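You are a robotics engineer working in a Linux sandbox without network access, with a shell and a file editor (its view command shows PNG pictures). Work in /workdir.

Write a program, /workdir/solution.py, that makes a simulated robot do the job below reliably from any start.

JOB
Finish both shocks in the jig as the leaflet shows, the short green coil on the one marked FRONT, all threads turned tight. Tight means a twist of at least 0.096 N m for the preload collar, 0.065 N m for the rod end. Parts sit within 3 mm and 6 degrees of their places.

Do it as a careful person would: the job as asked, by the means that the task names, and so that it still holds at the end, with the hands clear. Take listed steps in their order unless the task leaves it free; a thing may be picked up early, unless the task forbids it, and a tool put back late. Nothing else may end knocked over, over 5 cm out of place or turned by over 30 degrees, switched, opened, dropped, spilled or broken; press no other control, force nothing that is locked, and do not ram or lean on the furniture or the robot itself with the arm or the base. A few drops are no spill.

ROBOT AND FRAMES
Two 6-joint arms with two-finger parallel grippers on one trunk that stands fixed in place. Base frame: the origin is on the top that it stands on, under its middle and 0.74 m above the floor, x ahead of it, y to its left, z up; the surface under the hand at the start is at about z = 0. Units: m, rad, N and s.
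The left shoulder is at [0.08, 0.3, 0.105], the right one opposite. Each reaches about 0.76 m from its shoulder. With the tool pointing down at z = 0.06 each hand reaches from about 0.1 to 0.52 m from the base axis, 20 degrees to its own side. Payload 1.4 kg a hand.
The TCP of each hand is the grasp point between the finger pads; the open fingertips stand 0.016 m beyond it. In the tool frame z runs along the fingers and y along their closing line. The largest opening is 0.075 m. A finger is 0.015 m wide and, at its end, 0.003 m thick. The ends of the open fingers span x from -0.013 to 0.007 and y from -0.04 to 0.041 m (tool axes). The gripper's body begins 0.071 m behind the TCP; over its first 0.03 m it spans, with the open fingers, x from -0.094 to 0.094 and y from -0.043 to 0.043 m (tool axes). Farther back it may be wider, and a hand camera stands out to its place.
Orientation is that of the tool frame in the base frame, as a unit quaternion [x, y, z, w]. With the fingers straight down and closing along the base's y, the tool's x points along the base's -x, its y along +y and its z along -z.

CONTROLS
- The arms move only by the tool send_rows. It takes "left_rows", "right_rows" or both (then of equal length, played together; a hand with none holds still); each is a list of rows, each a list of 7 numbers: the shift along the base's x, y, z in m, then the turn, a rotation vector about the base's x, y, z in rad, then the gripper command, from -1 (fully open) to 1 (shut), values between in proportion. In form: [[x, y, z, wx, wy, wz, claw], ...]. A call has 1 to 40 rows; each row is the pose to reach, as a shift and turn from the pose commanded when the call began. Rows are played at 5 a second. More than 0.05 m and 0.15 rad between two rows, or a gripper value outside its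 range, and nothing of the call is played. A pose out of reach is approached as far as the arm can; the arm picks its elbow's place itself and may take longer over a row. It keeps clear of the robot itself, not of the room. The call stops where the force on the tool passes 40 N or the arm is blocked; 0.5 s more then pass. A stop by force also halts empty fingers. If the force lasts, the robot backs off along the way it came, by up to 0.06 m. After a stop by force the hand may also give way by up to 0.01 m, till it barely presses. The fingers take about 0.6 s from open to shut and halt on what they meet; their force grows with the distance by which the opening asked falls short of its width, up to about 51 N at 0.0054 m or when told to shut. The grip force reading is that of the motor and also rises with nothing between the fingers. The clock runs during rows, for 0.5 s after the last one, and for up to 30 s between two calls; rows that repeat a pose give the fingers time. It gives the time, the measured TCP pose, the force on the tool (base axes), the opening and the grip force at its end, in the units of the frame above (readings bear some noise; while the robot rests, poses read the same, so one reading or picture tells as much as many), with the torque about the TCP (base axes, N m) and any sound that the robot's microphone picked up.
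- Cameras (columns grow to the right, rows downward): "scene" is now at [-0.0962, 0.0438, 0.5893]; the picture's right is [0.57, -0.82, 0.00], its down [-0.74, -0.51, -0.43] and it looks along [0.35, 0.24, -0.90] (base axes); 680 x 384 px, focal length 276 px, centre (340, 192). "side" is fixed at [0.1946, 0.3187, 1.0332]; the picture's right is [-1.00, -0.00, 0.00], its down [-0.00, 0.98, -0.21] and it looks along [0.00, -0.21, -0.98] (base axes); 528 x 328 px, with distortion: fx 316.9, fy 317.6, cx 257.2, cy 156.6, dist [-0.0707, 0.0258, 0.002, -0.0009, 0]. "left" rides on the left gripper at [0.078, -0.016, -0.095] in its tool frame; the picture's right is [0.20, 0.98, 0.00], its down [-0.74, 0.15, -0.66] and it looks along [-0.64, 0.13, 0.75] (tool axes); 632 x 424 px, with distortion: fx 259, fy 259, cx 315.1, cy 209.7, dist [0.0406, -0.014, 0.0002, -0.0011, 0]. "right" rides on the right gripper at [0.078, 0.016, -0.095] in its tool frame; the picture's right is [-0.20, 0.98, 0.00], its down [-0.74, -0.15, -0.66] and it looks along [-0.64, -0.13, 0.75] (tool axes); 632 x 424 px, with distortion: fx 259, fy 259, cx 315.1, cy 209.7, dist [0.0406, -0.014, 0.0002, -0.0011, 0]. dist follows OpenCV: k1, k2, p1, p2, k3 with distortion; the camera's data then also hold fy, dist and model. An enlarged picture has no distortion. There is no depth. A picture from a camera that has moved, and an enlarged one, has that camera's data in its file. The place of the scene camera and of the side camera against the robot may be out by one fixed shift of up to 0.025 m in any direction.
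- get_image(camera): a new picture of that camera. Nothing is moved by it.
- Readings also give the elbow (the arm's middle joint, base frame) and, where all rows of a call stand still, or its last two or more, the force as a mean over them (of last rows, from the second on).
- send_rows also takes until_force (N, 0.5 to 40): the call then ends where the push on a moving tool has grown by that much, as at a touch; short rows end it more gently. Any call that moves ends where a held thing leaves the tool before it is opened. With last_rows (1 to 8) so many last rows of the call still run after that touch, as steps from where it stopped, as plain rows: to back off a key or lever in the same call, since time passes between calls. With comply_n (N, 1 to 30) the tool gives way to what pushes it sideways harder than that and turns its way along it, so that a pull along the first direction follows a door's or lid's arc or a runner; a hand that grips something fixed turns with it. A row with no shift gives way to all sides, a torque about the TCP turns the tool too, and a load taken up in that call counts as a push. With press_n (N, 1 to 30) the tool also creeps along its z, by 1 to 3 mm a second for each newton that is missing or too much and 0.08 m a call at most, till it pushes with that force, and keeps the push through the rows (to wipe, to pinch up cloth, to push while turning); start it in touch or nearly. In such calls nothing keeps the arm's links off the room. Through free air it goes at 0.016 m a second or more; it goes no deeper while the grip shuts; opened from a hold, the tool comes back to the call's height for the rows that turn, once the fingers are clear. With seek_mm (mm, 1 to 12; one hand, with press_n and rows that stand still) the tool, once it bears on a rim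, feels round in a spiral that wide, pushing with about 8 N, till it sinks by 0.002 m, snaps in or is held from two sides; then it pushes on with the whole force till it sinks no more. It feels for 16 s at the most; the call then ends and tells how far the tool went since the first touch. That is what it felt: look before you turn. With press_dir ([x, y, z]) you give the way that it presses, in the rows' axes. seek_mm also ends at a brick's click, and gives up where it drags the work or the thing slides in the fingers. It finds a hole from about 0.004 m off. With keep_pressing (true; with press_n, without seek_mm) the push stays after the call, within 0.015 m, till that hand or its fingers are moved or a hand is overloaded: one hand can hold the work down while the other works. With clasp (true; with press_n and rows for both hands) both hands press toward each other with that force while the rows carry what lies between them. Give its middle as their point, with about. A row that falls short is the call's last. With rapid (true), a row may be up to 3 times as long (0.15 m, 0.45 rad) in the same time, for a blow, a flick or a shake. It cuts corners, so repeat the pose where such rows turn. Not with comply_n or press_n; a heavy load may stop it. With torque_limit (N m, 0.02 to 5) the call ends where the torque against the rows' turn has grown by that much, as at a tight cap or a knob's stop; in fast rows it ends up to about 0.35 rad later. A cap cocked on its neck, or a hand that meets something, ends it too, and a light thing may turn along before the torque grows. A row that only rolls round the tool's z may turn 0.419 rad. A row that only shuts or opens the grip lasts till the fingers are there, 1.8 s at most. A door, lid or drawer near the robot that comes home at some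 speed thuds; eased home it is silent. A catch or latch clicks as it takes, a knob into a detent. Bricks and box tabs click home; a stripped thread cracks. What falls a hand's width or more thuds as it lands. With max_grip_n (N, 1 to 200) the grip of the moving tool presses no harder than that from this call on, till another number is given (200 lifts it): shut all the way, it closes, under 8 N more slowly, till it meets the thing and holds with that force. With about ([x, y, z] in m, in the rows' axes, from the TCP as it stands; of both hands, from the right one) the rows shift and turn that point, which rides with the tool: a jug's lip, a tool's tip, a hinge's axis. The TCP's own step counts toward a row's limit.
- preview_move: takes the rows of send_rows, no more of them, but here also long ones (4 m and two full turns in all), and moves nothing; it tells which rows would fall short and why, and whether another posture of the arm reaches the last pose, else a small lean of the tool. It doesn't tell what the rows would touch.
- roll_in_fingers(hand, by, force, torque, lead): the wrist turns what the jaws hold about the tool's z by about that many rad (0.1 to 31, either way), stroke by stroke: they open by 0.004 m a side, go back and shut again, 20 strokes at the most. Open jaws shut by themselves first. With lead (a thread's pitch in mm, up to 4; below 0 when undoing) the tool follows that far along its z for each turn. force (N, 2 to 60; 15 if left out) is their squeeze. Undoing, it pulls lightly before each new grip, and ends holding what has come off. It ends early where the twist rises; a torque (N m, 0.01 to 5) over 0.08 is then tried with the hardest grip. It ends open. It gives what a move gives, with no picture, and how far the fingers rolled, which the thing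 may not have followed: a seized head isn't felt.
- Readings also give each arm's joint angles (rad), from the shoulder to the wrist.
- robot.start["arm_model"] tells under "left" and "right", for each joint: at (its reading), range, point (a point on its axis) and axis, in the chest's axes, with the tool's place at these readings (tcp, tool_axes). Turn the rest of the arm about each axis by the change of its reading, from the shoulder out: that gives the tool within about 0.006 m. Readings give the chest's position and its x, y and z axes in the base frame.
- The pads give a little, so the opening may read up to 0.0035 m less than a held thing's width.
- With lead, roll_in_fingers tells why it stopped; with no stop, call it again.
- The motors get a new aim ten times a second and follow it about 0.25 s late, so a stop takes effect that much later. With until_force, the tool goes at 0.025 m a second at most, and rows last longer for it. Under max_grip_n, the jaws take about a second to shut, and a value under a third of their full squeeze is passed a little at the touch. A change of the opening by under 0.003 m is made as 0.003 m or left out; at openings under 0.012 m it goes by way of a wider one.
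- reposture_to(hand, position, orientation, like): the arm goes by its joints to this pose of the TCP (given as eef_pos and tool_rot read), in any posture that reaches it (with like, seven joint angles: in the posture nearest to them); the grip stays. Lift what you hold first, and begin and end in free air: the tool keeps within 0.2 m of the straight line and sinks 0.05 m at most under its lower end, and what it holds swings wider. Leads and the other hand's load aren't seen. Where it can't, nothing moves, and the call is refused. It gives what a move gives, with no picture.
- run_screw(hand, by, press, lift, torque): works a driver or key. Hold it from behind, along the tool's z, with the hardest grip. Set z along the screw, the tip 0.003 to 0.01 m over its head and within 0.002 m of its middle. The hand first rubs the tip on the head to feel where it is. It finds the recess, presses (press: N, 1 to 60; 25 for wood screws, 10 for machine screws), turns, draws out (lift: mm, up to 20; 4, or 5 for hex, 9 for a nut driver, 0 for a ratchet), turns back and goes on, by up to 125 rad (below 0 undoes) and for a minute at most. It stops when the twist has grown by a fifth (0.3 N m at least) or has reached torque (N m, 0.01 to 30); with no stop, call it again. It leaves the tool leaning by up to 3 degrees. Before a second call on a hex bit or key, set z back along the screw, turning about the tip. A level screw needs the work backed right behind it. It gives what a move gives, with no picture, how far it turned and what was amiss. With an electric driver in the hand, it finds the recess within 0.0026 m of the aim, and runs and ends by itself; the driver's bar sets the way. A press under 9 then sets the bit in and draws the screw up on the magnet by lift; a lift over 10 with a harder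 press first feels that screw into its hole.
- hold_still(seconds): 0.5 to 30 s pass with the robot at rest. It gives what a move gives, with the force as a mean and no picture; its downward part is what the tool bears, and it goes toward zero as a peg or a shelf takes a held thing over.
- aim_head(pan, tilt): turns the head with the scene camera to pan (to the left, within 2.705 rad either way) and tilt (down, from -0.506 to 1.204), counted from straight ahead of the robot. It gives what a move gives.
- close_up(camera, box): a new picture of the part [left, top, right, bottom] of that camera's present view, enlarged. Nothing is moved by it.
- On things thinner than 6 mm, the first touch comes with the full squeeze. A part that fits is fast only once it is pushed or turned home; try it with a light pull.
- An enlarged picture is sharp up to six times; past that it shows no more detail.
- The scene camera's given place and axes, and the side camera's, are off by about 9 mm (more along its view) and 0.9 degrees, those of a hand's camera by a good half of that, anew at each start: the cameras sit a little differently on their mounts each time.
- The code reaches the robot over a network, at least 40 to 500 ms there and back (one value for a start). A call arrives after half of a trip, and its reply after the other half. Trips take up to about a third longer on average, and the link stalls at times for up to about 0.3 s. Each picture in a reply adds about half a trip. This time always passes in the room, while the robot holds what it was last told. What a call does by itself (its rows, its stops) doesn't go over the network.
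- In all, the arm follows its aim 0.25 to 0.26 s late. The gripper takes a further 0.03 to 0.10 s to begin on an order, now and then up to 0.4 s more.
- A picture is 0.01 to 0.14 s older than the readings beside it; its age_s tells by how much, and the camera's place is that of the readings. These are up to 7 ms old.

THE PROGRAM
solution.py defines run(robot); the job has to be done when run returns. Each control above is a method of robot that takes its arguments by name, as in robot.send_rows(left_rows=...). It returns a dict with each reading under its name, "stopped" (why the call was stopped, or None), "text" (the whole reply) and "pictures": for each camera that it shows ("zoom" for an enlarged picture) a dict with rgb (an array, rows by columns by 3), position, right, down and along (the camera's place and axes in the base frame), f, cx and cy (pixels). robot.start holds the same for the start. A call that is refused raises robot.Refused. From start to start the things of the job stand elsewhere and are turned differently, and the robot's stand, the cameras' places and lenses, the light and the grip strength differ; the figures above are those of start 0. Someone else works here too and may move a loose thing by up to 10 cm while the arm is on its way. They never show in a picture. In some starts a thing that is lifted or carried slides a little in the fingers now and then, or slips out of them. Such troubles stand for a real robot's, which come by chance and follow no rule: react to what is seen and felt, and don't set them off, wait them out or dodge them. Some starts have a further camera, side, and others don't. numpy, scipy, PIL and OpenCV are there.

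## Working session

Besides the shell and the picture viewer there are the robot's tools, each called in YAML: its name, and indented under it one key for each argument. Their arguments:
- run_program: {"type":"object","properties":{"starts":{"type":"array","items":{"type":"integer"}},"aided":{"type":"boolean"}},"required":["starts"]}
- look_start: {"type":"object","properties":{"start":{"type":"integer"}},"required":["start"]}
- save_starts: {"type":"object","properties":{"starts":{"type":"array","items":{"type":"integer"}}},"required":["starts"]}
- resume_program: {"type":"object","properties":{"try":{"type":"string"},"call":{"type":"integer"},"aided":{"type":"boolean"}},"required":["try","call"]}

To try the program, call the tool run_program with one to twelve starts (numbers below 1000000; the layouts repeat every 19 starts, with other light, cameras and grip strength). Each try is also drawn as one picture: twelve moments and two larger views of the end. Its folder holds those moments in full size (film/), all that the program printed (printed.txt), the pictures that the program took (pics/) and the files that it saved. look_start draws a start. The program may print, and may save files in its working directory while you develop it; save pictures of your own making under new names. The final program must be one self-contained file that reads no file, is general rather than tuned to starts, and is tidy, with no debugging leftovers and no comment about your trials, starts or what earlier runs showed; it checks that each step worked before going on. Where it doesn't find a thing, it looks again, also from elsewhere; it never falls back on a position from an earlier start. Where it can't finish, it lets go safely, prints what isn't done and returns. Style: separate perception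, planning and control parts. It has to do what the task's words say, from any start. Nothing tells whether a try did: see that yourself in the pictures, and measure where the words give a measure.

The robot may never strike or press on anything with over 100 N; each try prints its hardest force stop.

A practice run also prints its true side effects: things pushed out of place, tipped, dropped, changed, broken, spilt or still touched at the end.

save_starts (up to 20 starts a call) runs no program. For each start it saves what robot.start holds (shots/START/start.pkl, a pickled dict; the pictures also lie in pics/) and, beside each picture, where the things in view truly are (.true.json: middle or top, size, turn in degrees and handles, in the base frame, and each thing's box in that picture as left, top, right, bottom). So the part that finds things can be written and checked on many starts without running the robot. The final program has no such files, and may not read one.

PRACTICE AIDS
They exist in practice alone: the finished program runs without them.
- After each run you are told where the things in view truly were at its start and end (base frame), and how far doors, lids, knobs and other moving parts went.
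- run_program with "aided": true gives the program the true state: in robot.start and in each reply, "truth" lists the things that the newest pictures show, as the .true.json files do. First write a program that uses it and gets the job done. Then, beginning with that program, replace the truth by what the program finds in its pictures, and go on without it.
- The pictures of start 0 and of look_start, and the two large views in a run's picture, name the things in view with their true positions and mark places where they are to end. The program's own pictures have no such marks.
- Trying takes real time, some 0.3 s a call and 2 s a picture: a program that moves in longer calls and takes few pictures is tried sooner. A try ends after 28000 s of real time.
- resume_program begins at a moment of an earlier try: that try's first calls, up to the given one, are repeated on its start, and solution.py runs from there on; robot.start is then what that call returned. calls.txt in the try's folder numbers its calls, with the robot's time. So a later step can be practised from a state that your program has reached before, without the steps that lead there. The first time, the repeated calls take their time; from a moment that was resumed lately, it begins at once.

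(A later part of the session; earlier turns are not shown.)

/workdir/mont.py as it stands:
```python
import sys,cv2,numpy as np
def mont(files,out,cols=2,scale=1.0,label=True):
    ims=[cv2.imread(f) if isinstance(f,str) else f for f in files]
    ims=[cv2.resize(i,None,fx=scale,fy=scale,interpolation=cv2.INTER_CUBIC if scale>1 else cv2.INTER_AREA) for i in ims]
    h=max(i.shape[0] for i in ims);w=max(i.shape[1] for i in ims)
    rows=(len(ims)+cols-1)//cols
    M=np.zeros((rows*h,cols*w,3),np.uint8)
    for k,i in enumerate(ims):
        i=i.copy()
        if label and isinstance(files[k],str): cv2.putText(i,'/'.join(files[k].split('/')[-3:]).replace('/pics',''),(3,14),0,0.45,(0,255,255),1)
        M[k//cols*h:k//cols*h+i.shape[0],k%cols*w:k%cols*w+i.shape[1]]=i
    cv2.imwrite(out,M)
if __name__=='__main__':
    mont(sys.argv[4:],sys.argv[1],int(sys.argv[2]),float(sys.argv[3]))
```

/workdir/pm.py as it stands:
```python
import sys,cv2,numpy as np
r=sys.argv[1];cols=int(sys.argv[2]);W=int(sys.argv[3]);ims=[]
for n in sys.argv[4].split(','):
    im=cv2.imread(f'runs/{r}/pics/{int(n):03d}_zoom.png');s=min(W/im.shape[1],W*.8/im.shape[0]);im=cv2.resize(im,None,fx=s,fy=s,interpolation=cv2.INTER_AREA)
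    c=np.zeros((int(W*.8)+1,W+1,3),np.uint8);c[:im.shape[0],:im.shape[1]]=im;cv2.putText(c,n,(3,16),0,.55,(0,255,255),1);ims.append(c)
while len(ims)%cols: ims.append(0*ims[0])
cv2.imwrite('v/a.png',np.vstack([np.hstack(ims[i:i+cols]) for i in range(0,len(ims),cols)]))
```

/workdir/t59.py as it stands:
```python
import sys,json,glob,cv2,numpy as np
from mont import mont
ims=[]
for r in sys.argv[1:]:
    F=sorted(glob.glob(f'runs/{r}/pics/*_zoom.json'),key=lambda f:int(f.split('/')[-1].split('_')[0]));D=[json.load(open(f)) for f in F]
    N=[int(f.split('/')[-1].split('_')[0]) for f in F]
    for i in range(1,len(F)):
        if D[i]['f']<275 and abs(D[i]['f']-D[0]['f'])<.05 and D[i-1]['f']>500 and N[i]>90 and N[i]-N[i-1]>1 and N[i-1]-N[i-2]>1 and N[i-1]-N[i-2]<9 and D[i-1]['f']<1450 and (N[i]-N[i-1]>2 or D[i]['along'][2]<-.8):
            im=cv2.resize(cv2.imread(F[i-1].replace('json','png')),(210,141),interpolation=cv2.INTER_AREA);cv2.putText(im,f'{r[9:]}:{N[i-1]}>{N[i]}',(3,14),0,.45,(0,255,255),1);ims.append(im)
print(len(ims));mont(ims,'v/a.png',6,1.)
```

```bash
cd /workdir; cat src/f_plan.py | sed -n 95,192p
```

```text
    for z, back in ((14.5, -6), (11, -9), (7, -13), (2, -17), (-4, -23), (-11, -29), (-20, -37), (-31, -47),
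                    (-44, -66), (-58, -102)):
        inner, outer = (np.interp(-z, -FINGER_SECTIONS[:, 0], FINGER_SECTIONS[:, k]) for k in (3, 4))
        radius = (outer - inner) / 2
        for x in np.linspace(back + radius, 7 - radius, min(6, int((7 - back) / radius / 1.5))):
            balls.append((x, inner + radius, z, radius))
    return MM * np.array(balls)


FINGER_BALLS = finger_balls()
BODY_BALLS = MM * np.array(
    [(x, y, -82, 13) for x in (-82, -58, -33, -9) for y in (-32, -16, 0, 16, 32)]
    + [(-44, 0, z, 34) for z in (-110, -135, -160)] + [(-82, 0, -104, 19)]
    + [(x, 0, -127, 14) for x in (0, 20, 40, 60)] + [(93, y, -117, 20) for y in (-16, 16)])
LINK_RADII = (0.05, 0.06, 0.045)
REACHING_DOWN = np.array([0, 0.4, 1.6, 1.1, 0, 0])


def hand_balls(gaps):
    """Balls that fill the hand, with the fingers at one gap or at several."""
    finger = np.vstack([FINGER_BALLS + (0, gap / 2, 0, 0) for gap in np.atleast_1d(gaps)])
    return np.vstack([finger, finger * (1, -1, 1, 1), BODY_BALLS])


def part_balls(kind, pose):
    """Balls along the wall of a part that has this pose."""
    radius = 4 * MM
    angles = np.arange(8) * np.pi / 4
    centres = [((kind.radius - radius) * np.cos(a), (kind.radius - radius) * np.sin(a), z) for a in angles
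               for z in np.linspace(radius, kind.height - radius, 1 + int(kind.height / (13 * MM)))]
    return np.c_[transform(pose, centres), np.full(len(centres), radius)]


class Space:
    """The room that one arm has among the obstacles, with its hand made of the given balls."""

    def __init__(self, model, obstacles, keep_outs, balls, floor):
        self.kinematics, self.offsets = model.kinematics, model.offsets(REACHING_DOWN)
        self.obstacles, self.keep_outs, self.balls = obstacles, keep_outs, balls
        self.barred_to_hand = [*limbs(self.kinematics, REACHING_DOWN)[:2], upright(ORIGIN, 2, -2, floor)]

    def body(self, q):
        """The balls of the hand and then of the links, as centres for a stack of joint angles and radii."""
        tool, joints, axes = self.kinematics.links(q)
        hand = self.balls[:, :3] @ tool[:, :3, :3].transpose(0, 2, 1) + tool[:, None, :3, 3]
        links = [np.linspace(joints[:, i + 1], joints[:, i + 2], 5, axis=1)[:, 1:] for i in range(3)]
        motor = joints[:, 4:5] - 0.065 * axes[:, 4:5]
        return np.concatenate([hand, *links, motor], axis=1), np.r_[self.balls[:, 3], np.repeat(LINK_RADII, 4), 0.053]

    def clearance(self, q):
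        """The least distance to anything, up to 5 cm, for each of a stack of joint angles."""
        points, radii = self.body(q)
        hand, links = np.split(points, [len(self.balls)], axis=1)
        upper_arm = np.linalg.norm(hand[:, -len(BODY_BALLS):, None] - links[:, None, :4], axis=-1).min(-1) - 0.035
        hand_as_read = self.body(q - self.offsets)[0][:, :len(self.balls)]
        above_table = points[..., 2] - radii
        above_table[:, :len(self.balls)] *= np.where(self.balls[:, 2] > 0, 5, 1)  # fingertips may come close
        least = np.min([above_table.min(1),
                        *((each.distance(hand) - self.balls[:, 3]).min(1) for each in self.barred_to_hand),
                        *((each.distance(hand_as_read) - self.balls[:, 3]).min(1) for each in self.keep_outs),
                        (upper_arm - BODY_BALLS[:, 3]).min(1), np.full(len(q), 0.05)], axis=0)
        for obstacle in self.obstacles:
            extent = np.abs(obstacle.pose[:3, :3]) @ obstacle.half[[0, -2, -1]] + obstacle.doubt
            reach = extent + (radii + np.maximum(least, 0)[:, None])[..., None]
            rows, columns = np.nonzero((np.abs(points - obstacle.pose[:3, 3]) < reach).all(-1))
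            np.minimum.at(least, rows, obstacle.distance(points[rows, columns]) - radii[columns])
        return least

    def is_free(self, corners, allowed):
        path = np.vstack([np.linspace(a, b, 2 + int(np.abs(b - a).max() / 0.03)) for a, b in zip(corners, corners[1:])])
        return all((self.clearance(part) >= allowed(part)).all() for part in (path[::5], path))

    def route(self, start, goal, random, wanted=22 * MM):
        """The corners of a free path in joint space; near its ends it may be as tight as they are."""
        at_ends = self.clearance(np.array([start, goal])) - 2 * MM

        def allowed(path):
            away = np.abs(path[:, None] - (start, goal)).max(-1)
            return np.minimum((at_ends + 0.04 * away).min(1), wanted)

        if self.is_free([start, goal], allowed):
            return [goal]
        for scatter in (0.1, 0.3, 0.6):
            routes = []
            for _ in range(60):
                shares = [(0, 1), (0,), (1,), (0.5,), (0, 0.5, 1)][random.integers(5)]
                lift = random.uniform(0, 0.25 + scatter, 3) * (-0.5, -0.8, 0.5)
                corners = [start + share * (goal - start) + np.r_[0, lift, 0, 0]
                           + random.normal(0, scatter * (1 if share == 0.5 else 0.3), 6) for share in shares]
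                corners = np.clip(corners, self.kinematics.lower + 0.1, self.kinematics.upper - 0.1)
                if self.kinematics.margin(corners).min() > 0:
                    routes.append(np.array([start, *corners, goal]))
            for corners in sorted(routes, key=lambda c: np.linalg.norm(np.diff(c, axis=0), axis=1).sum()):
                if self.is_free(corners, allowed):
                    return list(corners[1:])
            wanted *= 0.7
        raise OutOfReach("no free path")
```

```bash
cd /workdir && cat src/*.py > solution.py && python3 -c "import solution" && diff final_v1.py solution.py
```

```text
1945a1946,1947
>         if on_table and kind is CUP and fit.support < 0.7:
>             fit = best_fit([fit, fit_part(view, kind, across_the_view(view, starts[0]), doubt, 0.15, others)])
1992a1995,2000
> 
> 
> def across_the_view(view, pose):
>     """Copies of a pose on a grid that lies square to the camera's line of sight."""
>     steps = itertools.product(np.linspace(-12, 12, 7) * MM, repeat=2)
>     return [moved(pose, view.pose[:3, :2] @ step) for step in steps]
```

run_program:
  starts: [380,381,385,388,390,392,393,394,395,396,397,398]
  aided: false

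```text
start 380: the program ran to its end; ended at 1648 s after 711 calls; force stops 0; side effects: none; picture: runs/048_start380/film.png
truly, at the start (base frame, m): short green coil middle [0.362, -0.037, 0.042], turned -96.0 degrees; spring cup middle [0.166, 0.072, 0.006], turned 87.0 degrees; long orange coil middle [0.313, 0.446, 0.042], turned 141.0 degrees; spring cup middle [0.191, 0.021, 0.006], turned -13.0 degrees; preload collar middle [0.163, -0.058, 0.005], turned -114.0 degrees; rod end middle [0.06, -0.124, 0.006], turned -133.0 degrees; preload collar middle [0.371, 0.381, 0.009], turned -68.0 degrees; rod end middle [0.399, 0.063, 0.006], turned -108.0 degrees; peg board middle [0.328, 0.315, 0.01], turned -81.0 degrees; stripped gear middle [0.309, -0.235, 0.02], turned -90.0 degrees; leaflet middle [0.529, -0.4, 0.133], turned -90.0 degrees; gear board middle [0.265, -0.235, 0.011], turned -90.0 degrees; leaflet middle [0.556, 0.183, 0.133], turned -85.0 degrees; new gear middle [0.221, -0.235, 0.02], turned -90.0 degrees; mug middle [0.57, 0.5, 0.048], turned 130.0 degrees; peg board middle [0.322, -0.06, 0.01], turned -96.0 degrees
truly, at the end (base frame, m): short green coil middle [0.305, 0.152, 0.075], turned -101.0 degrees; spring cup middle [0.305, 0.068, 0.128], turned 7.0 degrees; long orange coil middle [0.305, 0.068, 0.083], turned 22.0 degrees; spring cup middle [0.305, 0.153, 0.112], turned 79.0 degrees; preload collar middle [0.305, 0.152, 0.036], turned -4.0 degrees; rod end middle [0.305, 0.152, 0.132], turned 67.0 degrees; preload collar middle [0.305, 0.068, 0.036], turned -149.0 degrees; rod end middle [0.305, 0.068, 0.148], turned 65.0 degrees; peg board middle [0.328, 0.315, 0.01], turned -82.0 degrees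; new gear middle [0.221, -0.235, 0.02], turned -90.0 degrees; stripped gear middle [0.309, -0.235, 0.02], turned -90.0 degrees; gear board middle [0.265, -0.235, 0.011], turned -90.0 degrees; leaflet middle [0.529, -0.4, 0.133], turned -90.0 degrees; scrap tray middle [0.332, -0.57, 0.012], turned -90.0 degrees; leaflet middle [0.556, 0.183, 0.133], turned -85.0 degrees; clutch board middle [0.205, -0.605, 0.011], turned -90.0 degrees
Both shocks are finished.

start 381: the program ran to its end; ended at 1472 s after 708 calls; force stops 0; side effects: none; picture: runs/048_start381/film.png
truly, at the start (base frame, m): short green coil middle [0.377, -0.14, 0.042], turned -88.0 degrees; spring cup middle [0.195, -0.195, 0.006], turned 68.0 degrees; long orange coil middle [0.23, 0.157, 0.05], turned -105.0 degrees; spring cup middle [0.301, -0.079, 0.013], turned -127.0 degrees; preload collar middle [0.359, 0.075, 0.005], turned 161.0 degrees; rod end middle [0.254, -0.021, 0.006], turned 89.0 degrees; preload collar middle [0.203, 0.018, 0.005], turned -18.0 degrees; rod end middle [0.364, 0.125, 0.006], turned -104.0 degrees; stripped gear middle [0.309, -0.335, 0.02], turned -90.0 degrees; gear board middle [0.265, -0.335, 0.011], turned -90.0 degrees; peg board middle [0.34, -0.168, 0.01], turned -88.0 degrees; new gear middle [0.221, -0.335, 0.02], turned -90.0 degrees; mug middle [0.57, 0.4, 0.048], turned 130.0 degrees; leaflet middle [0.529, -0.5, 0.133], turned -90.0 degrees; leaflet middle [0.536, 0.049, 0.133], turned -94.0 degrees; peg board middle [0.187, 0.14, 0.01], turned -105.0 degrees
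truly, at the end (base frame, m): short green coil middle [0.306, 0.052, 0.075], turned -145.0 degrees; spring cup middle [0.305, 0.052, 0.112], turned 127.0 degrees; long orange coil middle [0.305, -0.032, 0.083], turned -151.0 degrees; spring cup middle [0.305, -0.032, 0.128], turned -96.0 degrees; preload collar middle [0.305, -0.032, 0.036], turned -167.0 degrees; rod end middle [0.305, -0.032, 0.148], turned 84.0 degrees; preload collar middle [0.305, 0.052, 0.036], turned 81.0 degrees; rod end middle [0.305, 0.052, 0.132], turned -69.0 degrees; stripped gear middle [0.309, -0.335, 0.02], turned -90.0 degrees; new gear middle [0.221, -0.335, 0.02], turned -90.0 degrees; gear board middle [0.265, -0.335, 0.011], turned -90.0 degrees; peg board middle [0.337, -0.169, 0.01], turned -87.0 degrees; peg board middle [0.187, 0.139, 0.01], turned -106.0 degrees; leaflet middle [0.529, -0.5, 0.133], turned -90.0 degrees; mug middle [0.57, 0.4, 0.048], turned 130.0 degrees; leaflet middle [0.536, 0.049, 0.133], turned -94.0 degrees
Both shocks are finished.

start 385: the program ran to its end; ended at 1853 s after 827 calls; force stops 0; side effects: none; picture: runs/048_start385/film.png
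truly, at the start (base frame, m): short green coil middle [0.301, -0.211, 0.042], turned -78.0 degrees; spring cup middle [0.148, -0.252, 0.006], turned 17.0 degrees; long orange coil middle [0.21, 0.186, 0.042], turned -85.0 degrees; spring cup middle [0.115, -0.109, 0.006], turned -169.0 degrees; preload collar middle [0.302, -0.352, 0.005], turned -33.0 degrees; rod end middle [0.353, -0.345, 0.006], turned 163.0 degrees; preload collar middle [0.262, -0.063, 0.005], turned 70.0 degrees; rod end middle [0.196, -0.046, 0.006], turned -13.0 degrees; peg board middle [0.273, -0.256, 0.01], turned -96.0 degrees; stripped gear middle [0.309, -0.435, 0.02], turned -90.0 degrees; mug middle [0.57, 0.3, 0.048], turned 130.0 degrees; leaflet middle [0.514, -0.112, 0.133], turned -80.0 degrees; gear board middle [0.265, -0.435, 0.011], turned -90.0 degrees; new gear middle [0.221, -0.435, 0.02], turned -90.0 degrees; peg board middle [0.285, 0.088, 0.01], turned -90.0 degrees; leaflet middle [0.529, -0.6, 0.133], turned -90.0 degrees
truly, at the end (base frame, m): short green coil middle [0.305, -0.049, 0.075], turned -35.0 degrees; spring cup middle [0.305, -0.132, 0.128], turned -94.0 degrees; long orange coil middle [0.306, -0.132, 0.083], turned -155.0 degrees; spring cup middle [0.305, -0.048, 0.112], turned -67.0 degrees; preload collar middle [0.305, -0.048, 0.036], turned -52.0 degrees; rod end middle [0.305, -0.048, 0.132], turned 3.0 degrees; preload collar middle [0.305, -0.132, 0.036], turned 20.0 degrees; rod end middle [0.305, -0.132, 0.148], turned 29.0 degrees; stripped gear middle [0.309, -0.435, 0.02], turned -90.0 degrees; peg board middle [0.273, -0.256, 0.01], turned -96.0 degrees; new gear middle [0.221, -0.435, 0.02], turned -90.0 degrees; gear board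 middle [0.265, -0.435, 0.011], turned -90.0 degrees; peg board middle [0.285, 0.088, 0.01], turned -90.0 degrees; leaflet middle [0.514, -0.112, 0.133], turned -80.0 degrees; mug middle [0.57, 0.3, 0.048], turned 130.0 degrees; leaflet middle [0.529, -0.6, 0.133], turned -90.0 degrees
REAR spring cup: out of reach; trying again
REAR spring cup: no free path; trying again
REAR spring cup: the hand is held up; trying again
FRONT rod end: the rod end does not go on; trying again
Both shocks are finished.

start 388: the program ran to its end; ended at 1369 s after 656 calls; force stops 0; side effects: none; picture: runs/048_start388/film.png
truly, at the start (base frame, m): short green coil middle [0.409, 0.054, 0.034], turned -83.0 degrees; spring cup middle [0.097, -0.153, 0.006], turned -165.0 degrees; long orange coil middle [0.378, 0.425, 0.042], turned 145.0 degrees; spring cup middle [0.262, 0.082, 0.006], turned 157.0 degrees; preload collar middle [0.217, 0.143, 0.005], turned -93.0 degrees; rod end middle [0.111, -0.083, 0.006], turned 177.0 degrees; preload collar middle [0.183, 0.224, 0.005], turned -173.0 degrees; rod end middle [0.413, 0.133, 0.006], turned 160.0 degrees; stripped gear middle [0.309, -0.235, 0.02], turned -90.0 degrees; peg board middle [0.285, 0.288, 0.01], turned -90.0 degrees; leaflet middle [0.529, -0.4, 0.133], turned -90.0 degrees; gear board middle [0.265, -0.235, 0.011], turned -90.0 degrees; new gear middle [0.221, -0.235, 0.02], turned -90.0 degrees; leaflet middle [0.558, 0.107, 0.133], turned -95.0 degrees; mug middle [0.57, 0.5, 0.048], turned 130.0 degrees; peg board middle [0.285, -0.068, 0.01], turned -90.0 degrees
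truly, at the end (base frame, m): short green coil middle [0.305, 0.152, 0.075], turned -36.0 degrees; spring cup middle [0.306, 0.152, 0.112], turned -19.0 degrees; long orange coil middle [0.306, 0.068, 0.083], turned 89.0 degrees; spring cup middle [0.305, 0.068, 0.128], turned -76.0 degrees; preload collar middle [0.305, 0.152, 0.036], turned -149.0 degrees; rod end middle [0.305, 0.152, 0.132], turned -47.0 degrees; preload collar middle [0.305, 0.068, 0.037], turned 124.0 degrees; rod end middle [0.305, 0.068, 0.148], turned 90.0 degrees; stripped gear middle [0.309, -0.235, 0.02], turned -90.0 degrees; peg board middle [0.285, 0.288, 0.01], turned -90.0 degrees; new gear middle [0.221, -0.235, 0.02], turned -90.0 degrees; gear board middle [0.265, -0.235, 0.011], turned -90.0 degrees; leaflet middle [0.529, -0.4, 0.133], turned -90.0 degrees; scrap tray middle [0.332, -0.57, 0.012], turned -90.0 degrees; peg board middle [0.285, -0.068, 0.01], turned -90.0 degrees; clutch board middle [0.205, -0.605, 0.011], turned -90.0 degrees
REAR rod end: the rod end is not where it was; trying again
Both shocks are finished.

start 390: the program ran to its end; ended at 1455 s after 682 calls; force stops 0; side effects: none; picture: runs/048_start390/film.png
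truly, at the start (base frame, m): short green coil middle [0.26, -0.109, 0.02], turned -157.0 degrees; spring cup middle [0.383, -0.257, 0.006], turned -136.0 degrees; long orange coil middle [0.401, 0.13, 0.013], turned -26.0 degrees; spring cup middle [0.409, 0.076, 0.006], turned -170.0 degrees; preload collar middle [0.141, -0.068, 0.005], turned 158.0 degrees; rod end middle [0.393, -0.121, 0.006], turned 168.0 degrees; preload collar middle [0.257, 0.036, 0.005], turned 130.0 degrees; rod end middle [0.46, 0.288, 0.006], turned 169.0 degrees; stripped gear middle [0.309, -0.335, 0.02], turned -90.0 degrees; gear board middle [0.265, -0.335, 0.011], turned -90.0 degrees; peg board middle [0.285, 0.188, 0.01], turned -90.0 degrees; peg board middle [0.285, -0.168, 0.01], turned -90.0 degrees; new gear middle [0.221, -0.335, 0.02], turned -90.0 degrees; mug middle [0.57, 0.4, 0.048], turned 130.0 degrees; leaflet middle [0.529, -0.5, 0.133], turned -90.0 degrees; leaflet middle [0.55, 0.029, 0.133], turned -85.0 degrees
truly, at the end (base frame, m): short green coil middle [0.305, 0.052, 0.075], turned -57.0 degrees; spring cup middle [0.305, -0.032, 0.128], turned 171.0 degrees; long orange coil middle [0.305, -0.032, 0.083], turned 148.0 degrees; spring cup middle [0.305, 0.052, 0.112], turned -173.0 degrees; preload collar middle [0.305, 0.052, 0.036], turned -133.0 degrees; rod end middle [0.305, 0.052, 0.132], turned -51.0 degrees; preload collar middle [0.305, -0.032, 0.036], turned 129.0 degrees; rod end middle [0.305, -0.032, 0.148], turned 149.0 degrees; stripped gear middle [0.309, -0.335, 0.02], turned -90.0 degrees; new gear middle [0.221, -0.335, 0.02], turned -90.0 degrees; gear board middle [0.265, -0.335, 0.011], turned -90.0 degrees; peg board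 middle [0.285, 0.188, 0.01], turned -90.0 degrees; peg board middle [0.285, -0.168, 0.01], turned -90.0 degrees; leaflet middle [0.529, -0.5, 0.133], turned -90.0 degrees; mug middle [0.57, 0.4, 0.048], turned 130.0 degrees; scrap tray middle [0.332, -0.67, 0.012], turned -90.0 degrees
Both shocks are finished.

start 392: the program ran to its end; ended at 1528 s after 745 calls; force stops 0; side effects: none; picture: runs/048_start392/film.png
truly, at the start (base frame, m): short green coil middle [0.331, -0.037, 0.034], turned 163.0 degrees; spring cup middle [0.165, -0.009, 0.006], turned 94.0 degrees; long orange coil middle [0.323, 0.132, 0.042], turned 177.0 degrees; spring cup middle [0.196, 0.091, 0.006], turned 51.0 degrees; preload collar middle [0.112, -0.03, 0.005], turned -145.0 degrees; rod end middle [0.341, -0.092, 0.006], turned -82.0 degrees; preload collar middle [0.094, 0.125, 0.005], turned 123.0 degrees; rod end middle [0.117, 0.206, 0.006], turned 7.0 degrees; mug middle [0.52, 0.4, 0.048], turned 130.0 degrees; stripped gear middle [0.259, -0.335, 0.02], turned -90.0 degrees; peg board middle [0.235, -0.168, 0.01], turned -90.0 degrees; peg board middle [0.235, 0.188, 0.01], turned -90.0 degrees; gear board middle [0.215, -0.335, 0.011], turned -90.0 degrees; leaflet middle [0.493, 0.061, 0.133], turned -97.0 degrees; new gear middle [0.171, -0.335, 0.02], turned -90.0 degrees; leaflet middle [0.483, -0.5, 0.133], turned -91.0 degrees
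truly, at the end (base frame, m): short green coil middle [0.255, 0.052, 0.075], turned 179.0 degrees; spring cup middle [0.255, 0.052, 0.112], turned 0.0 degrees; long orange coil middle [0.255, -0.032, 0.083], turned -179.0 degrees; spring cup middle [0.255, -0.032, 0.128], turned 25.0 degrees; preload collar middle [0.255, 0.052, 0.036], turned -67.0 degrees; rod end middle [0.255, 0.052, 0.132], turned -68.0 degrees; preload collar middle [0.255, -0.032, 0.036], turned 0.0 degrees; rod end middle [0.255, -0.032, 0.148], turned 72.0 degrees; stripped gear middle [0.259, -0.335, 0.02], turned -90.0 degrees; gear board middle [0.215, -0.335, 0.011], turned -90.0 degrees; new gear middle [0.171, -0.335, 0.02], turned -90.0 degrees; peg board middle [0.235, 0.188, 0.01], turned -90.0 degrees; peg board middle [0.235, -0.168, 0.01], turned -90.0 degrees; leaflet middle [0.483, -0.5, 0.133], turned -91.0 degrees; mug middle [0.52, 0.4, 0.048], turned 130.0 degrees; leaflet middle [0.493, 0.061, 0.133], turned -97.0 degrees
Both shocks are finished.

start 393: the program ran to its end; ended at 1519 s after 692 calls; force stops 0; side effects: none; picture: runs/048_start393/film.png
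truly, at the start (base frame, m): short green coil middle [0.247, -0.088, 0.034], turned 3.0 degrees; spring cup middle [0.137, -0.14, 0.006], turned -113.0 degrees; long orange coil middle [0.424, 0.158, 0.013], turned 163.0 degrees; spring cup middle [0.174, -0.086, 0.006], turned 118.0 degrees; preload collar middle [0.391, -0.204, 0.005], turned -172.0 degrees; rod end middle [0.369, -0.012, 0.006], turned -29.0 degrees; preload collar middle [0.48, 0.175, 0.005], turned -8.0 degrees; rod end middle [0.141, 0.175, 0.006], turned -30.0 degrees; peg board middle [0.285, -0.268, 0.01], turned -90.0 degrees; mug middle [0.57, 0.3, 0.048], turned 130.0 degrees; stripped gear middle [0.309, -0.435, 0.02], turned -90.0 degrees; gear board middle [0.265, -0.435, 0.011], turned -90.0 degrees; peg board middle [0.295, 0.079, 0.01], turned -100.0 degrees; leaflet middle [0.556, -0.072, 0.133], turned -87.0 degrees; leaflet middle [0.529, -0.6, 0.133], turned -90.0 degrees
truly, at the end (base frame, m): short green coil middle [0.305, -0.048, 0.075], turned -12.0 degrees; spring cup middle [0.305, -0.132, 0.128], turned -136.0 degrees; long orange coil middle [0.305, -0.132, 0.083], turned 34.0 degrees; spring cup middle [0.305, -0.048, 0.112], turned 164.0 degrees; preload collar middle [0.305, -0.048, 0.036], turned -133.0 degrees; rod end middle [0.305, -0.132, 0.148], turned 1.0 degrees; preload collar middle [0.305, -0.132, 0.036], turned 28.0 degrees; rod end middle [0.305, -0.048, 0.132], turned 9.0 degrees; peg board middle [0.285, -0.268, 0.01], turned -90.0 degrees; stripped gear middle [0.309, -0.435, 0.02], turned -90.0 degrees; gear board middle [0.265, -0.435, 0.011], turned -90.0 degrees; peg board middle [0.295, 0.079, 0.01], turned -100.0 degrees; mug middle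 [0.57, 0.3, 0.048], turned 130.0 degrees; leaflet middle [0.529, -0.6, 0.133], turned -90.0 degrees; leaflet middle [0.556, -0.072, 0.133], turned -87.0 degrees
REAR spring cup: the spring cup is not where it was; trying again
Both shocks are finished.

start 394: the program ran to its end; ended at 1490 s after 726 calls; force stops 0; side effects: none; picture: runs/048_start394/film.png
truly, at the start (base frame, m): short green coil middle [0.363, 0.082, 0.034], turned -127.0 degrees; spring cup middle [0.245, -0.121, 0.014], turned 90.0 degrees; long orange coil middle [0.292, 0.324, 0.05], turned -82.0 degrees; spring cup middle [0.161, 0.168, 0.006], turned -80.0 degrees; preload collar middle [0.259, 0.2, 0.005], turned -1.0 degrees; rod end middle [0.166, 0.1, 0.006], turned -11.0 degrees; preload collar middle [0.179, 0.022, 0.005], turned 69.0 degrees; rod end middle [0.256, 0.137, 0.006], turned -14.0 degrees; stripped gear middle [0.309, -0.235, 0.02], turned -90.0 degrees; leaflet middle [0.529, -0.4, 0.133], turned -90.0 degrees; peg board middle [0.258, 0.292, 0.01], turned -82.0 degrees; gear board middle [0.265, -0.235, 0.011], turned -90.0 degrees; new gear middle [0.221, -0.235, 0.02], turned -90.0 degrees; leaflet middle [0.538, 0.128, 0.133], turned -100.0 degrees; peg board middle [0.293, -0.1, 0.01], turned -61.0 degrees; mug middle [0.57, 0.5, 0.048], turned 130.0 degrees
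truly, at the end (base frame, m): short green coil middle [0.305, 0.152, 0.075], turned -67.0 degrees; spring cup middle [0.306, 0.068, 0.128], turned 148.0 degrees; long orange coil middle [0.305, 0.068, 0.083], turned -166.0 degrees; spring cup middle [0.305, 0.152, 0.112], turned -171.0 degrees; preload collar middle [0.305, 0.068, 0.037], turned -29.0 degrees; rod end middle [0.305, 0.152, 0.132], turned -41.0 degrees; preload collar middle [0.305, 0.152, 0.036], turned 179.0 degrees; rod end middle [0.305, 0.068, 0.148], turned 62.0 degrees; peg board middle [0.256, 0.293, 0.01], turned -81.0 degrees; stripped gear middle [0.309, -0.235, 0.02], turned -90.0 degrees; new gear middle [0.221, -0.235, 0.02], turned -90.0 degrees; gear board middle [0.265, -0.235, 0.011], turned -90.0 degrees; leaflet middle [0.529, -0.4, 0.133], turned -90.0 degrees; peg board middle [0.292, -0.1, 0.01], turned -61.0 degrees; scrap tray middle [0.332, -0.57, 0.012], turned -90.0 degrees; leaflet middle [0.538, 0.128, 0.133], turned -100.0 degrees
Both shocks are finished.

start 395: the program ran to its end; ended at 1634 s after 807 calls; force stops 0; side effects: none; picture: runs/048_start395/film.png
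truly, at the start (base frame, m): short green coil middle [0.343, -0.208, 0.013], turned -116.0 degrees; spring cup middle [0.153, -0.253, 0.006], turned -130.0 degrees; long orange coil middle [0.351, 0.2, 0.042], turned 129.0 degrees; preload collar middle [0.225, -0.224, 0.009], turned -49.0 degrees; rod end middle [0.396, -0.359, 0.006], turned -57.0 degrees; preload collar middle [0.186, 0.236, 0.005], turned -81.0 degrees; rod end middle [0.224, 0.109, 0.014], turned -170.0 degrees; peg board middle [0.286, -0.281, 0.01], turned -87.0 degrees; stripped gear middle [0.309, -0.435, 0.02], turned -90.0 degrees; gear board middle [0.265, -0.435, 0.011], turned -90.0 degrees; new gear middle [0.221, -0.435, 0.02], turned -90.0 degrees; mug middle [0.57, 0.3, 0.048], turned 130.0 degrees; leaflet middle [0.472, -0.102, 0.133], turned -88.0 degrees; peg board middle [0.27, 0.102, 0.01], turned -96.0 degrees; leaflet middle [0.529, -0.6, 0.133], turned -90.0 degrees
truly, at the end (base frame, m): spring cup middle [0.306, -0.132, 0.128], turned -173.0 degrees; long orange coil middle [0.305, -0.132, 0.083], turned 37.0 degrees; spring cup middle [0.305, -0.048, 0.112], turned -74.0 degrees; rod end middle [0.305, -0.048, 0.132], turned 34.0 degrees; rod end middle [0.305, -0.132, 0.148], turned 14.0 degrees; peg board middle [0.286, -0.281, 0.01], turned -87.0 degrees; stripped gear middle [0.309, -0.435, 0.02], turned -90.0 degrees; new gear middle [0.221, -0.435, 0.02], turned -90.0 degrees; gear board middle [0.265, -0.435, 0.011], turned -90.0 degrees; peg board middle [0.27, 0.102, 0.01], turned -96.0 degrees; leaflet middle [0.472, -0.102, 0.133], turned -88.0 degrees; mug middle [0.57, 0.3, 0.048], turned 130.0 degrees; leaflet middle [0.529, -0.6, 0.133], turned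 -90.0 degrees
REAR rod end: the rod end is not where it was; trying again
Both shocks are finished.

start 396: the program ran to its end; ended at 1586 s after 716 calls; force stops 0; side effects: none; picture: runs/048_start396/film.png
truly, at the start (base frame, m): short green coil middle [0.287, -0.104, 0.042], turned -98.0 degrees; spring cup middle [0.134, -0.124, 0.006], turned 73.0 degrees; long orange coil middle [0.42, 0.266, 0.042], turned -113.0 degrees; spring cup middle [0.119, 0.056, 0.006], turned -120.0 degrees; preload collar middle [0.311, -0.241, 0.005], turned -22.0 degrees; rod end middle [0.289, 0.116, 0.006], turned -18.0 degrees; preload collar middle [0.242, -0.023, 0.005], turned 2.0 degrees; rod end middle [0.224, 0.289, 0.006], turned -88.0 degrees; stripped gear middle [0.309, -0.335, 0.02], turned -90.0 degrees; gear board middle [0.265, -0.335, 0.011], turned -90.0 degrees; peg board middle [0.285, 0.188, 0.01], turned -90.0 degrees; new gear middle [0.221, -0.335, 0.02], turned -90.0 degrees; mug middle [0.57, 0.4, 0.048], turned 130.0 degrees; peg board middle [0.275, -0.146, 0.01], turned -80.0 degrees; leaflet middle [0.529, -0.5, 0.133], turned -90.0 degrees; leaflet middle [0.487, 0.014, 0.133], turned -96.0 degrees
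truly, at the end (base frame, m): short green coil middle [0.305, 0.052, 0.075], turned -106.0 degrees; spring cup middle [0.305, 0.052, 0.112], turned 167.0 degrees; long orange coil middle [0.305, -0.032, 0.083], turned -110.0 degrees; spring cup middle [0.305, -0.032, 0.128], turned 127.0 degrees; preload collar middle [0.305, -0.032, 0.037], turned -82.0 degrees; rod end middle [0.305, -0.032, 0.148], turned 79.0 degrees; preload collar middle [0.305, 0.052, 0.036], turned -19.0 degrees; rod end middle [0.305, 0.052, 0.132], turned 68.0 degrees; stripped gear middle [0.309, -0.335, 0.02], turned -90.0 degrees; new gear middle [0.221, -0.335, 0.02], turned -90.0 degrees; gear board middle [0.265, -0.335, 0.011], turned -90.0 degrees; peg board middle [0.285, 0.188, 0.01], turned -90.0 degrees; peg board middle [0.275, -0.146, 0.01], turned -80.0 degrees; leaflet middle [0.529, -0.5, 0.133], turned -90.0 degrees; mug middle [0.57, 0.4, 0.048], turned 130.0 degrees; scrap tray middle [0.332, -0.67, 0.012], turned -90.0 degrees
Both shocks are finished.

start 397: the program ran to its end; ended at 1587 s after 715 calls; force stops 0; side effects: none; picture: runs/048_start397/film.png
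truly, at the start (base frame, m): short green coil middle [0.321, -0.183, 0.042], turned 151.0 degrees; spring cup middle [0.341, -0.072, 0.006], turned 138.0 degrees; long orange coil middle [0.211, 0.24, 0.013], turned -21.0 degrees; spring cup middle [0.171, -0.089, 0.006], turned -58.0 degrees; preload collar middle [0.242, 0.035, 0.005], turned -136.0 degrees; rod end middle [0.365, -0.013, 0.006], turned -172.0 degrees; preload collar middle [0.359, 0.107, 0.005], turned -95.0 degrees; rod end middle [0.25, -0.055, 0.006], turned -114.0 degrees; stripped gear middle [0.309, -0.335, 0.02], turned -90.0 degrees; gear board middle [0.265, -0.335, 0.011], turned -90.0 degrees; peg board middle [0.294, -0.173, 0.01], turned -83.0 degrees; new gear middle [0.221, -0.335, 0.02], turned -90.0 degrees; mug middle [0.57, 0.4, 0.048], turned 130.0 degrees; leaflet middle [0.529, -0.5, 0.133], turned -90.0 degrees; leaflet middle [0.526, 0.054, 0.133], turned -90.0 degrees; peg board middle [0.155, 0.144, 0.01], turned -110.0 degrees
truly, at the end (base frame, m): short green coil middle [0.305, 0.052, 0.075], turned 115.0 degrees; spring cup middle [0.305, -0.032, 0.128], turned 174.0 degrees; long orange coil middle [0.305, -0.032, 0.083], turned -147.0 degrees; spring cup middle [0.305, 0.053, 0.112], turned 17.0 degrees; preload collar middle [0.305, -0.032, 0.036], turned 171.0 degrees; rod end middle [0.305, 0.052, 0.132], turned -69.0 degrees; preload collar middle [0.305, 0.052, 0.036], turned -87.0 degrees; rod end middle [0.305, -0.032, 0.148], turned -170.0 degrees; stripped gear middle [0.309, -0.335, 0.02], turned -90.0 degrees; new gear middle [0.221, -0.335, 0.02], turned -90.0 degrees; gear board middle [0.265, -0.335, 0.011], turned -90.0 degrees; peg board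 middle [0.294, -0.173, 0.01], turned -83.0 degrees; peg board middle [0.155, 0.144, 0.01], turned -110.0 degrees; leaflet middle [0.529, -0.5, 0.133], turned -90.0 degrees; mug middle [0.57, 0.4, 0.048], turned 130.0 degrees; leaflet middle [0.526, 0.054, 0.133], turned -90.0 degrees
FRONT short green coil: the hand is held up; trying again
Both shocks are finished.

start 398: the program ran to its end; ended at 1683 s after 737 calls; force stops 0; side effects: none; picture: runs/048_start398/film.png
truly, at the start (base frame, m): short green coil middle [0.339, -0.098, 0.034], turned -150.0 degrees; spring cup middle [0.403, -0.079, 0.006], turned 77.0 degrees; long orange coil middle [0.389, 0.047, 0.042], turned -144.0 degrees; spring cup middle [0.261, 0.036, 0.006], turned 136.0 degrees; preload collar middle [0.401, -0.159, 0.005], turned 178.0 degrees; rod end middle [0.13, -0.196, 0.006], turned 103.0 degrees; preload collar middle [0.463, 0.282, 0.005], turned 43.0 degrees; rod end middle [0.205, -0.042, 0.006], turned 17.0 degrees; stripped gear middle [0.309, -0.335, 0.02], turned -90.0 degrees; gear board middle [0.265, -0.335, 0.011], turned -90.0 degrees; peg board middle [0.285, 0.188, 0.01], turned -90.0 degrees; peg board middle [0.285, -0.168, 0.01], turned -90.0 degrees; new gear middle [0.221, -0.335, 0.02], turned -90.0 degrees; mug middle [0.57, 0.4, 0.048], turned 130.0 degrees; leaflet middle [0.529, -0.5, 0.133], turned -90.0 degrees; leaflet middle [0.554, 0.001, 0.133], turned -90.0 degrees
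truly, at the end (base frame, m): short green coil middle [0.305, 0.052, 0.075], turned -127.0 degrees; spring cup middle [0.305, 0.051, 0.112], turned 125.0 degrees; long orange coil middle [0.305, -0.032, 0.083], turned -152.0 degrees; spring cup middle [0.305, -0.032, 0.128], turned -99.0 degrees; preload collar middle [0.305, 0.052, 0.036], turned 139.0 degrees; rod end middle [0.305, 0.052, 0.132], turned 64.0 degrees; preload collar middle [0.305, -0.032, 0.036], turned 73.0 degrees; rod end middle [0.305, -0.032, 0.148], turned 99.0 degrees; stripped gear middle [0.309, -0.335, 0.02], turned -90.0 degrees; new gear middle [0.221, -0.335, 0.02], turned -90.0 degrees; gear board middle [0.265, -0.335, 0.011], turned -90.0 degrees; peg board middle [0.285, 0.188, 0.01], turned -90.0 degrees; peg board middle [0.285, -0.168, 0.01], turned -90.0 degrees; leaflet middle [0.529, -0.5, 0.133], turned -90.0 degrees; mug middle [0.57, 0.4, 0.048], turned 130.0 degrees; scrap tray middle [0.332, -0.67, 0.012], turned -90.0 degrees
Both shocks are finished.
```

```bash
cd /workdir
last(){ ls runs/$1/pics | grep zoom.png | sed 's/_zoom.png//' | sort -n | tail -$2 | head -$3 | awk "NR%$4==0" | tr '\n' ',' | sed 's/,$//'; }
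python3 pm.py 048_start395 4 321 $(last 048_start395 4 4 1); cp v/a.png v/b.png
python3 t59.py 048_start{388,393,395,397}; cp v/a.png v/c.png
python3 pm.py 048_start385 8 160 $(last 048_start385 82 48 2)
python3 -c "
import cv2,numpy as np
I=[cv2.imread(f'v/{n}.png') for n in 'bca'];W=max(i.shape[1] for i in I)
cv2.imwrite('v/a.png',np.vstack([np.pad(i,((0,4),(0,W-i.shape[1]),(0,0))) for i in I]))"
```

```text
5
```

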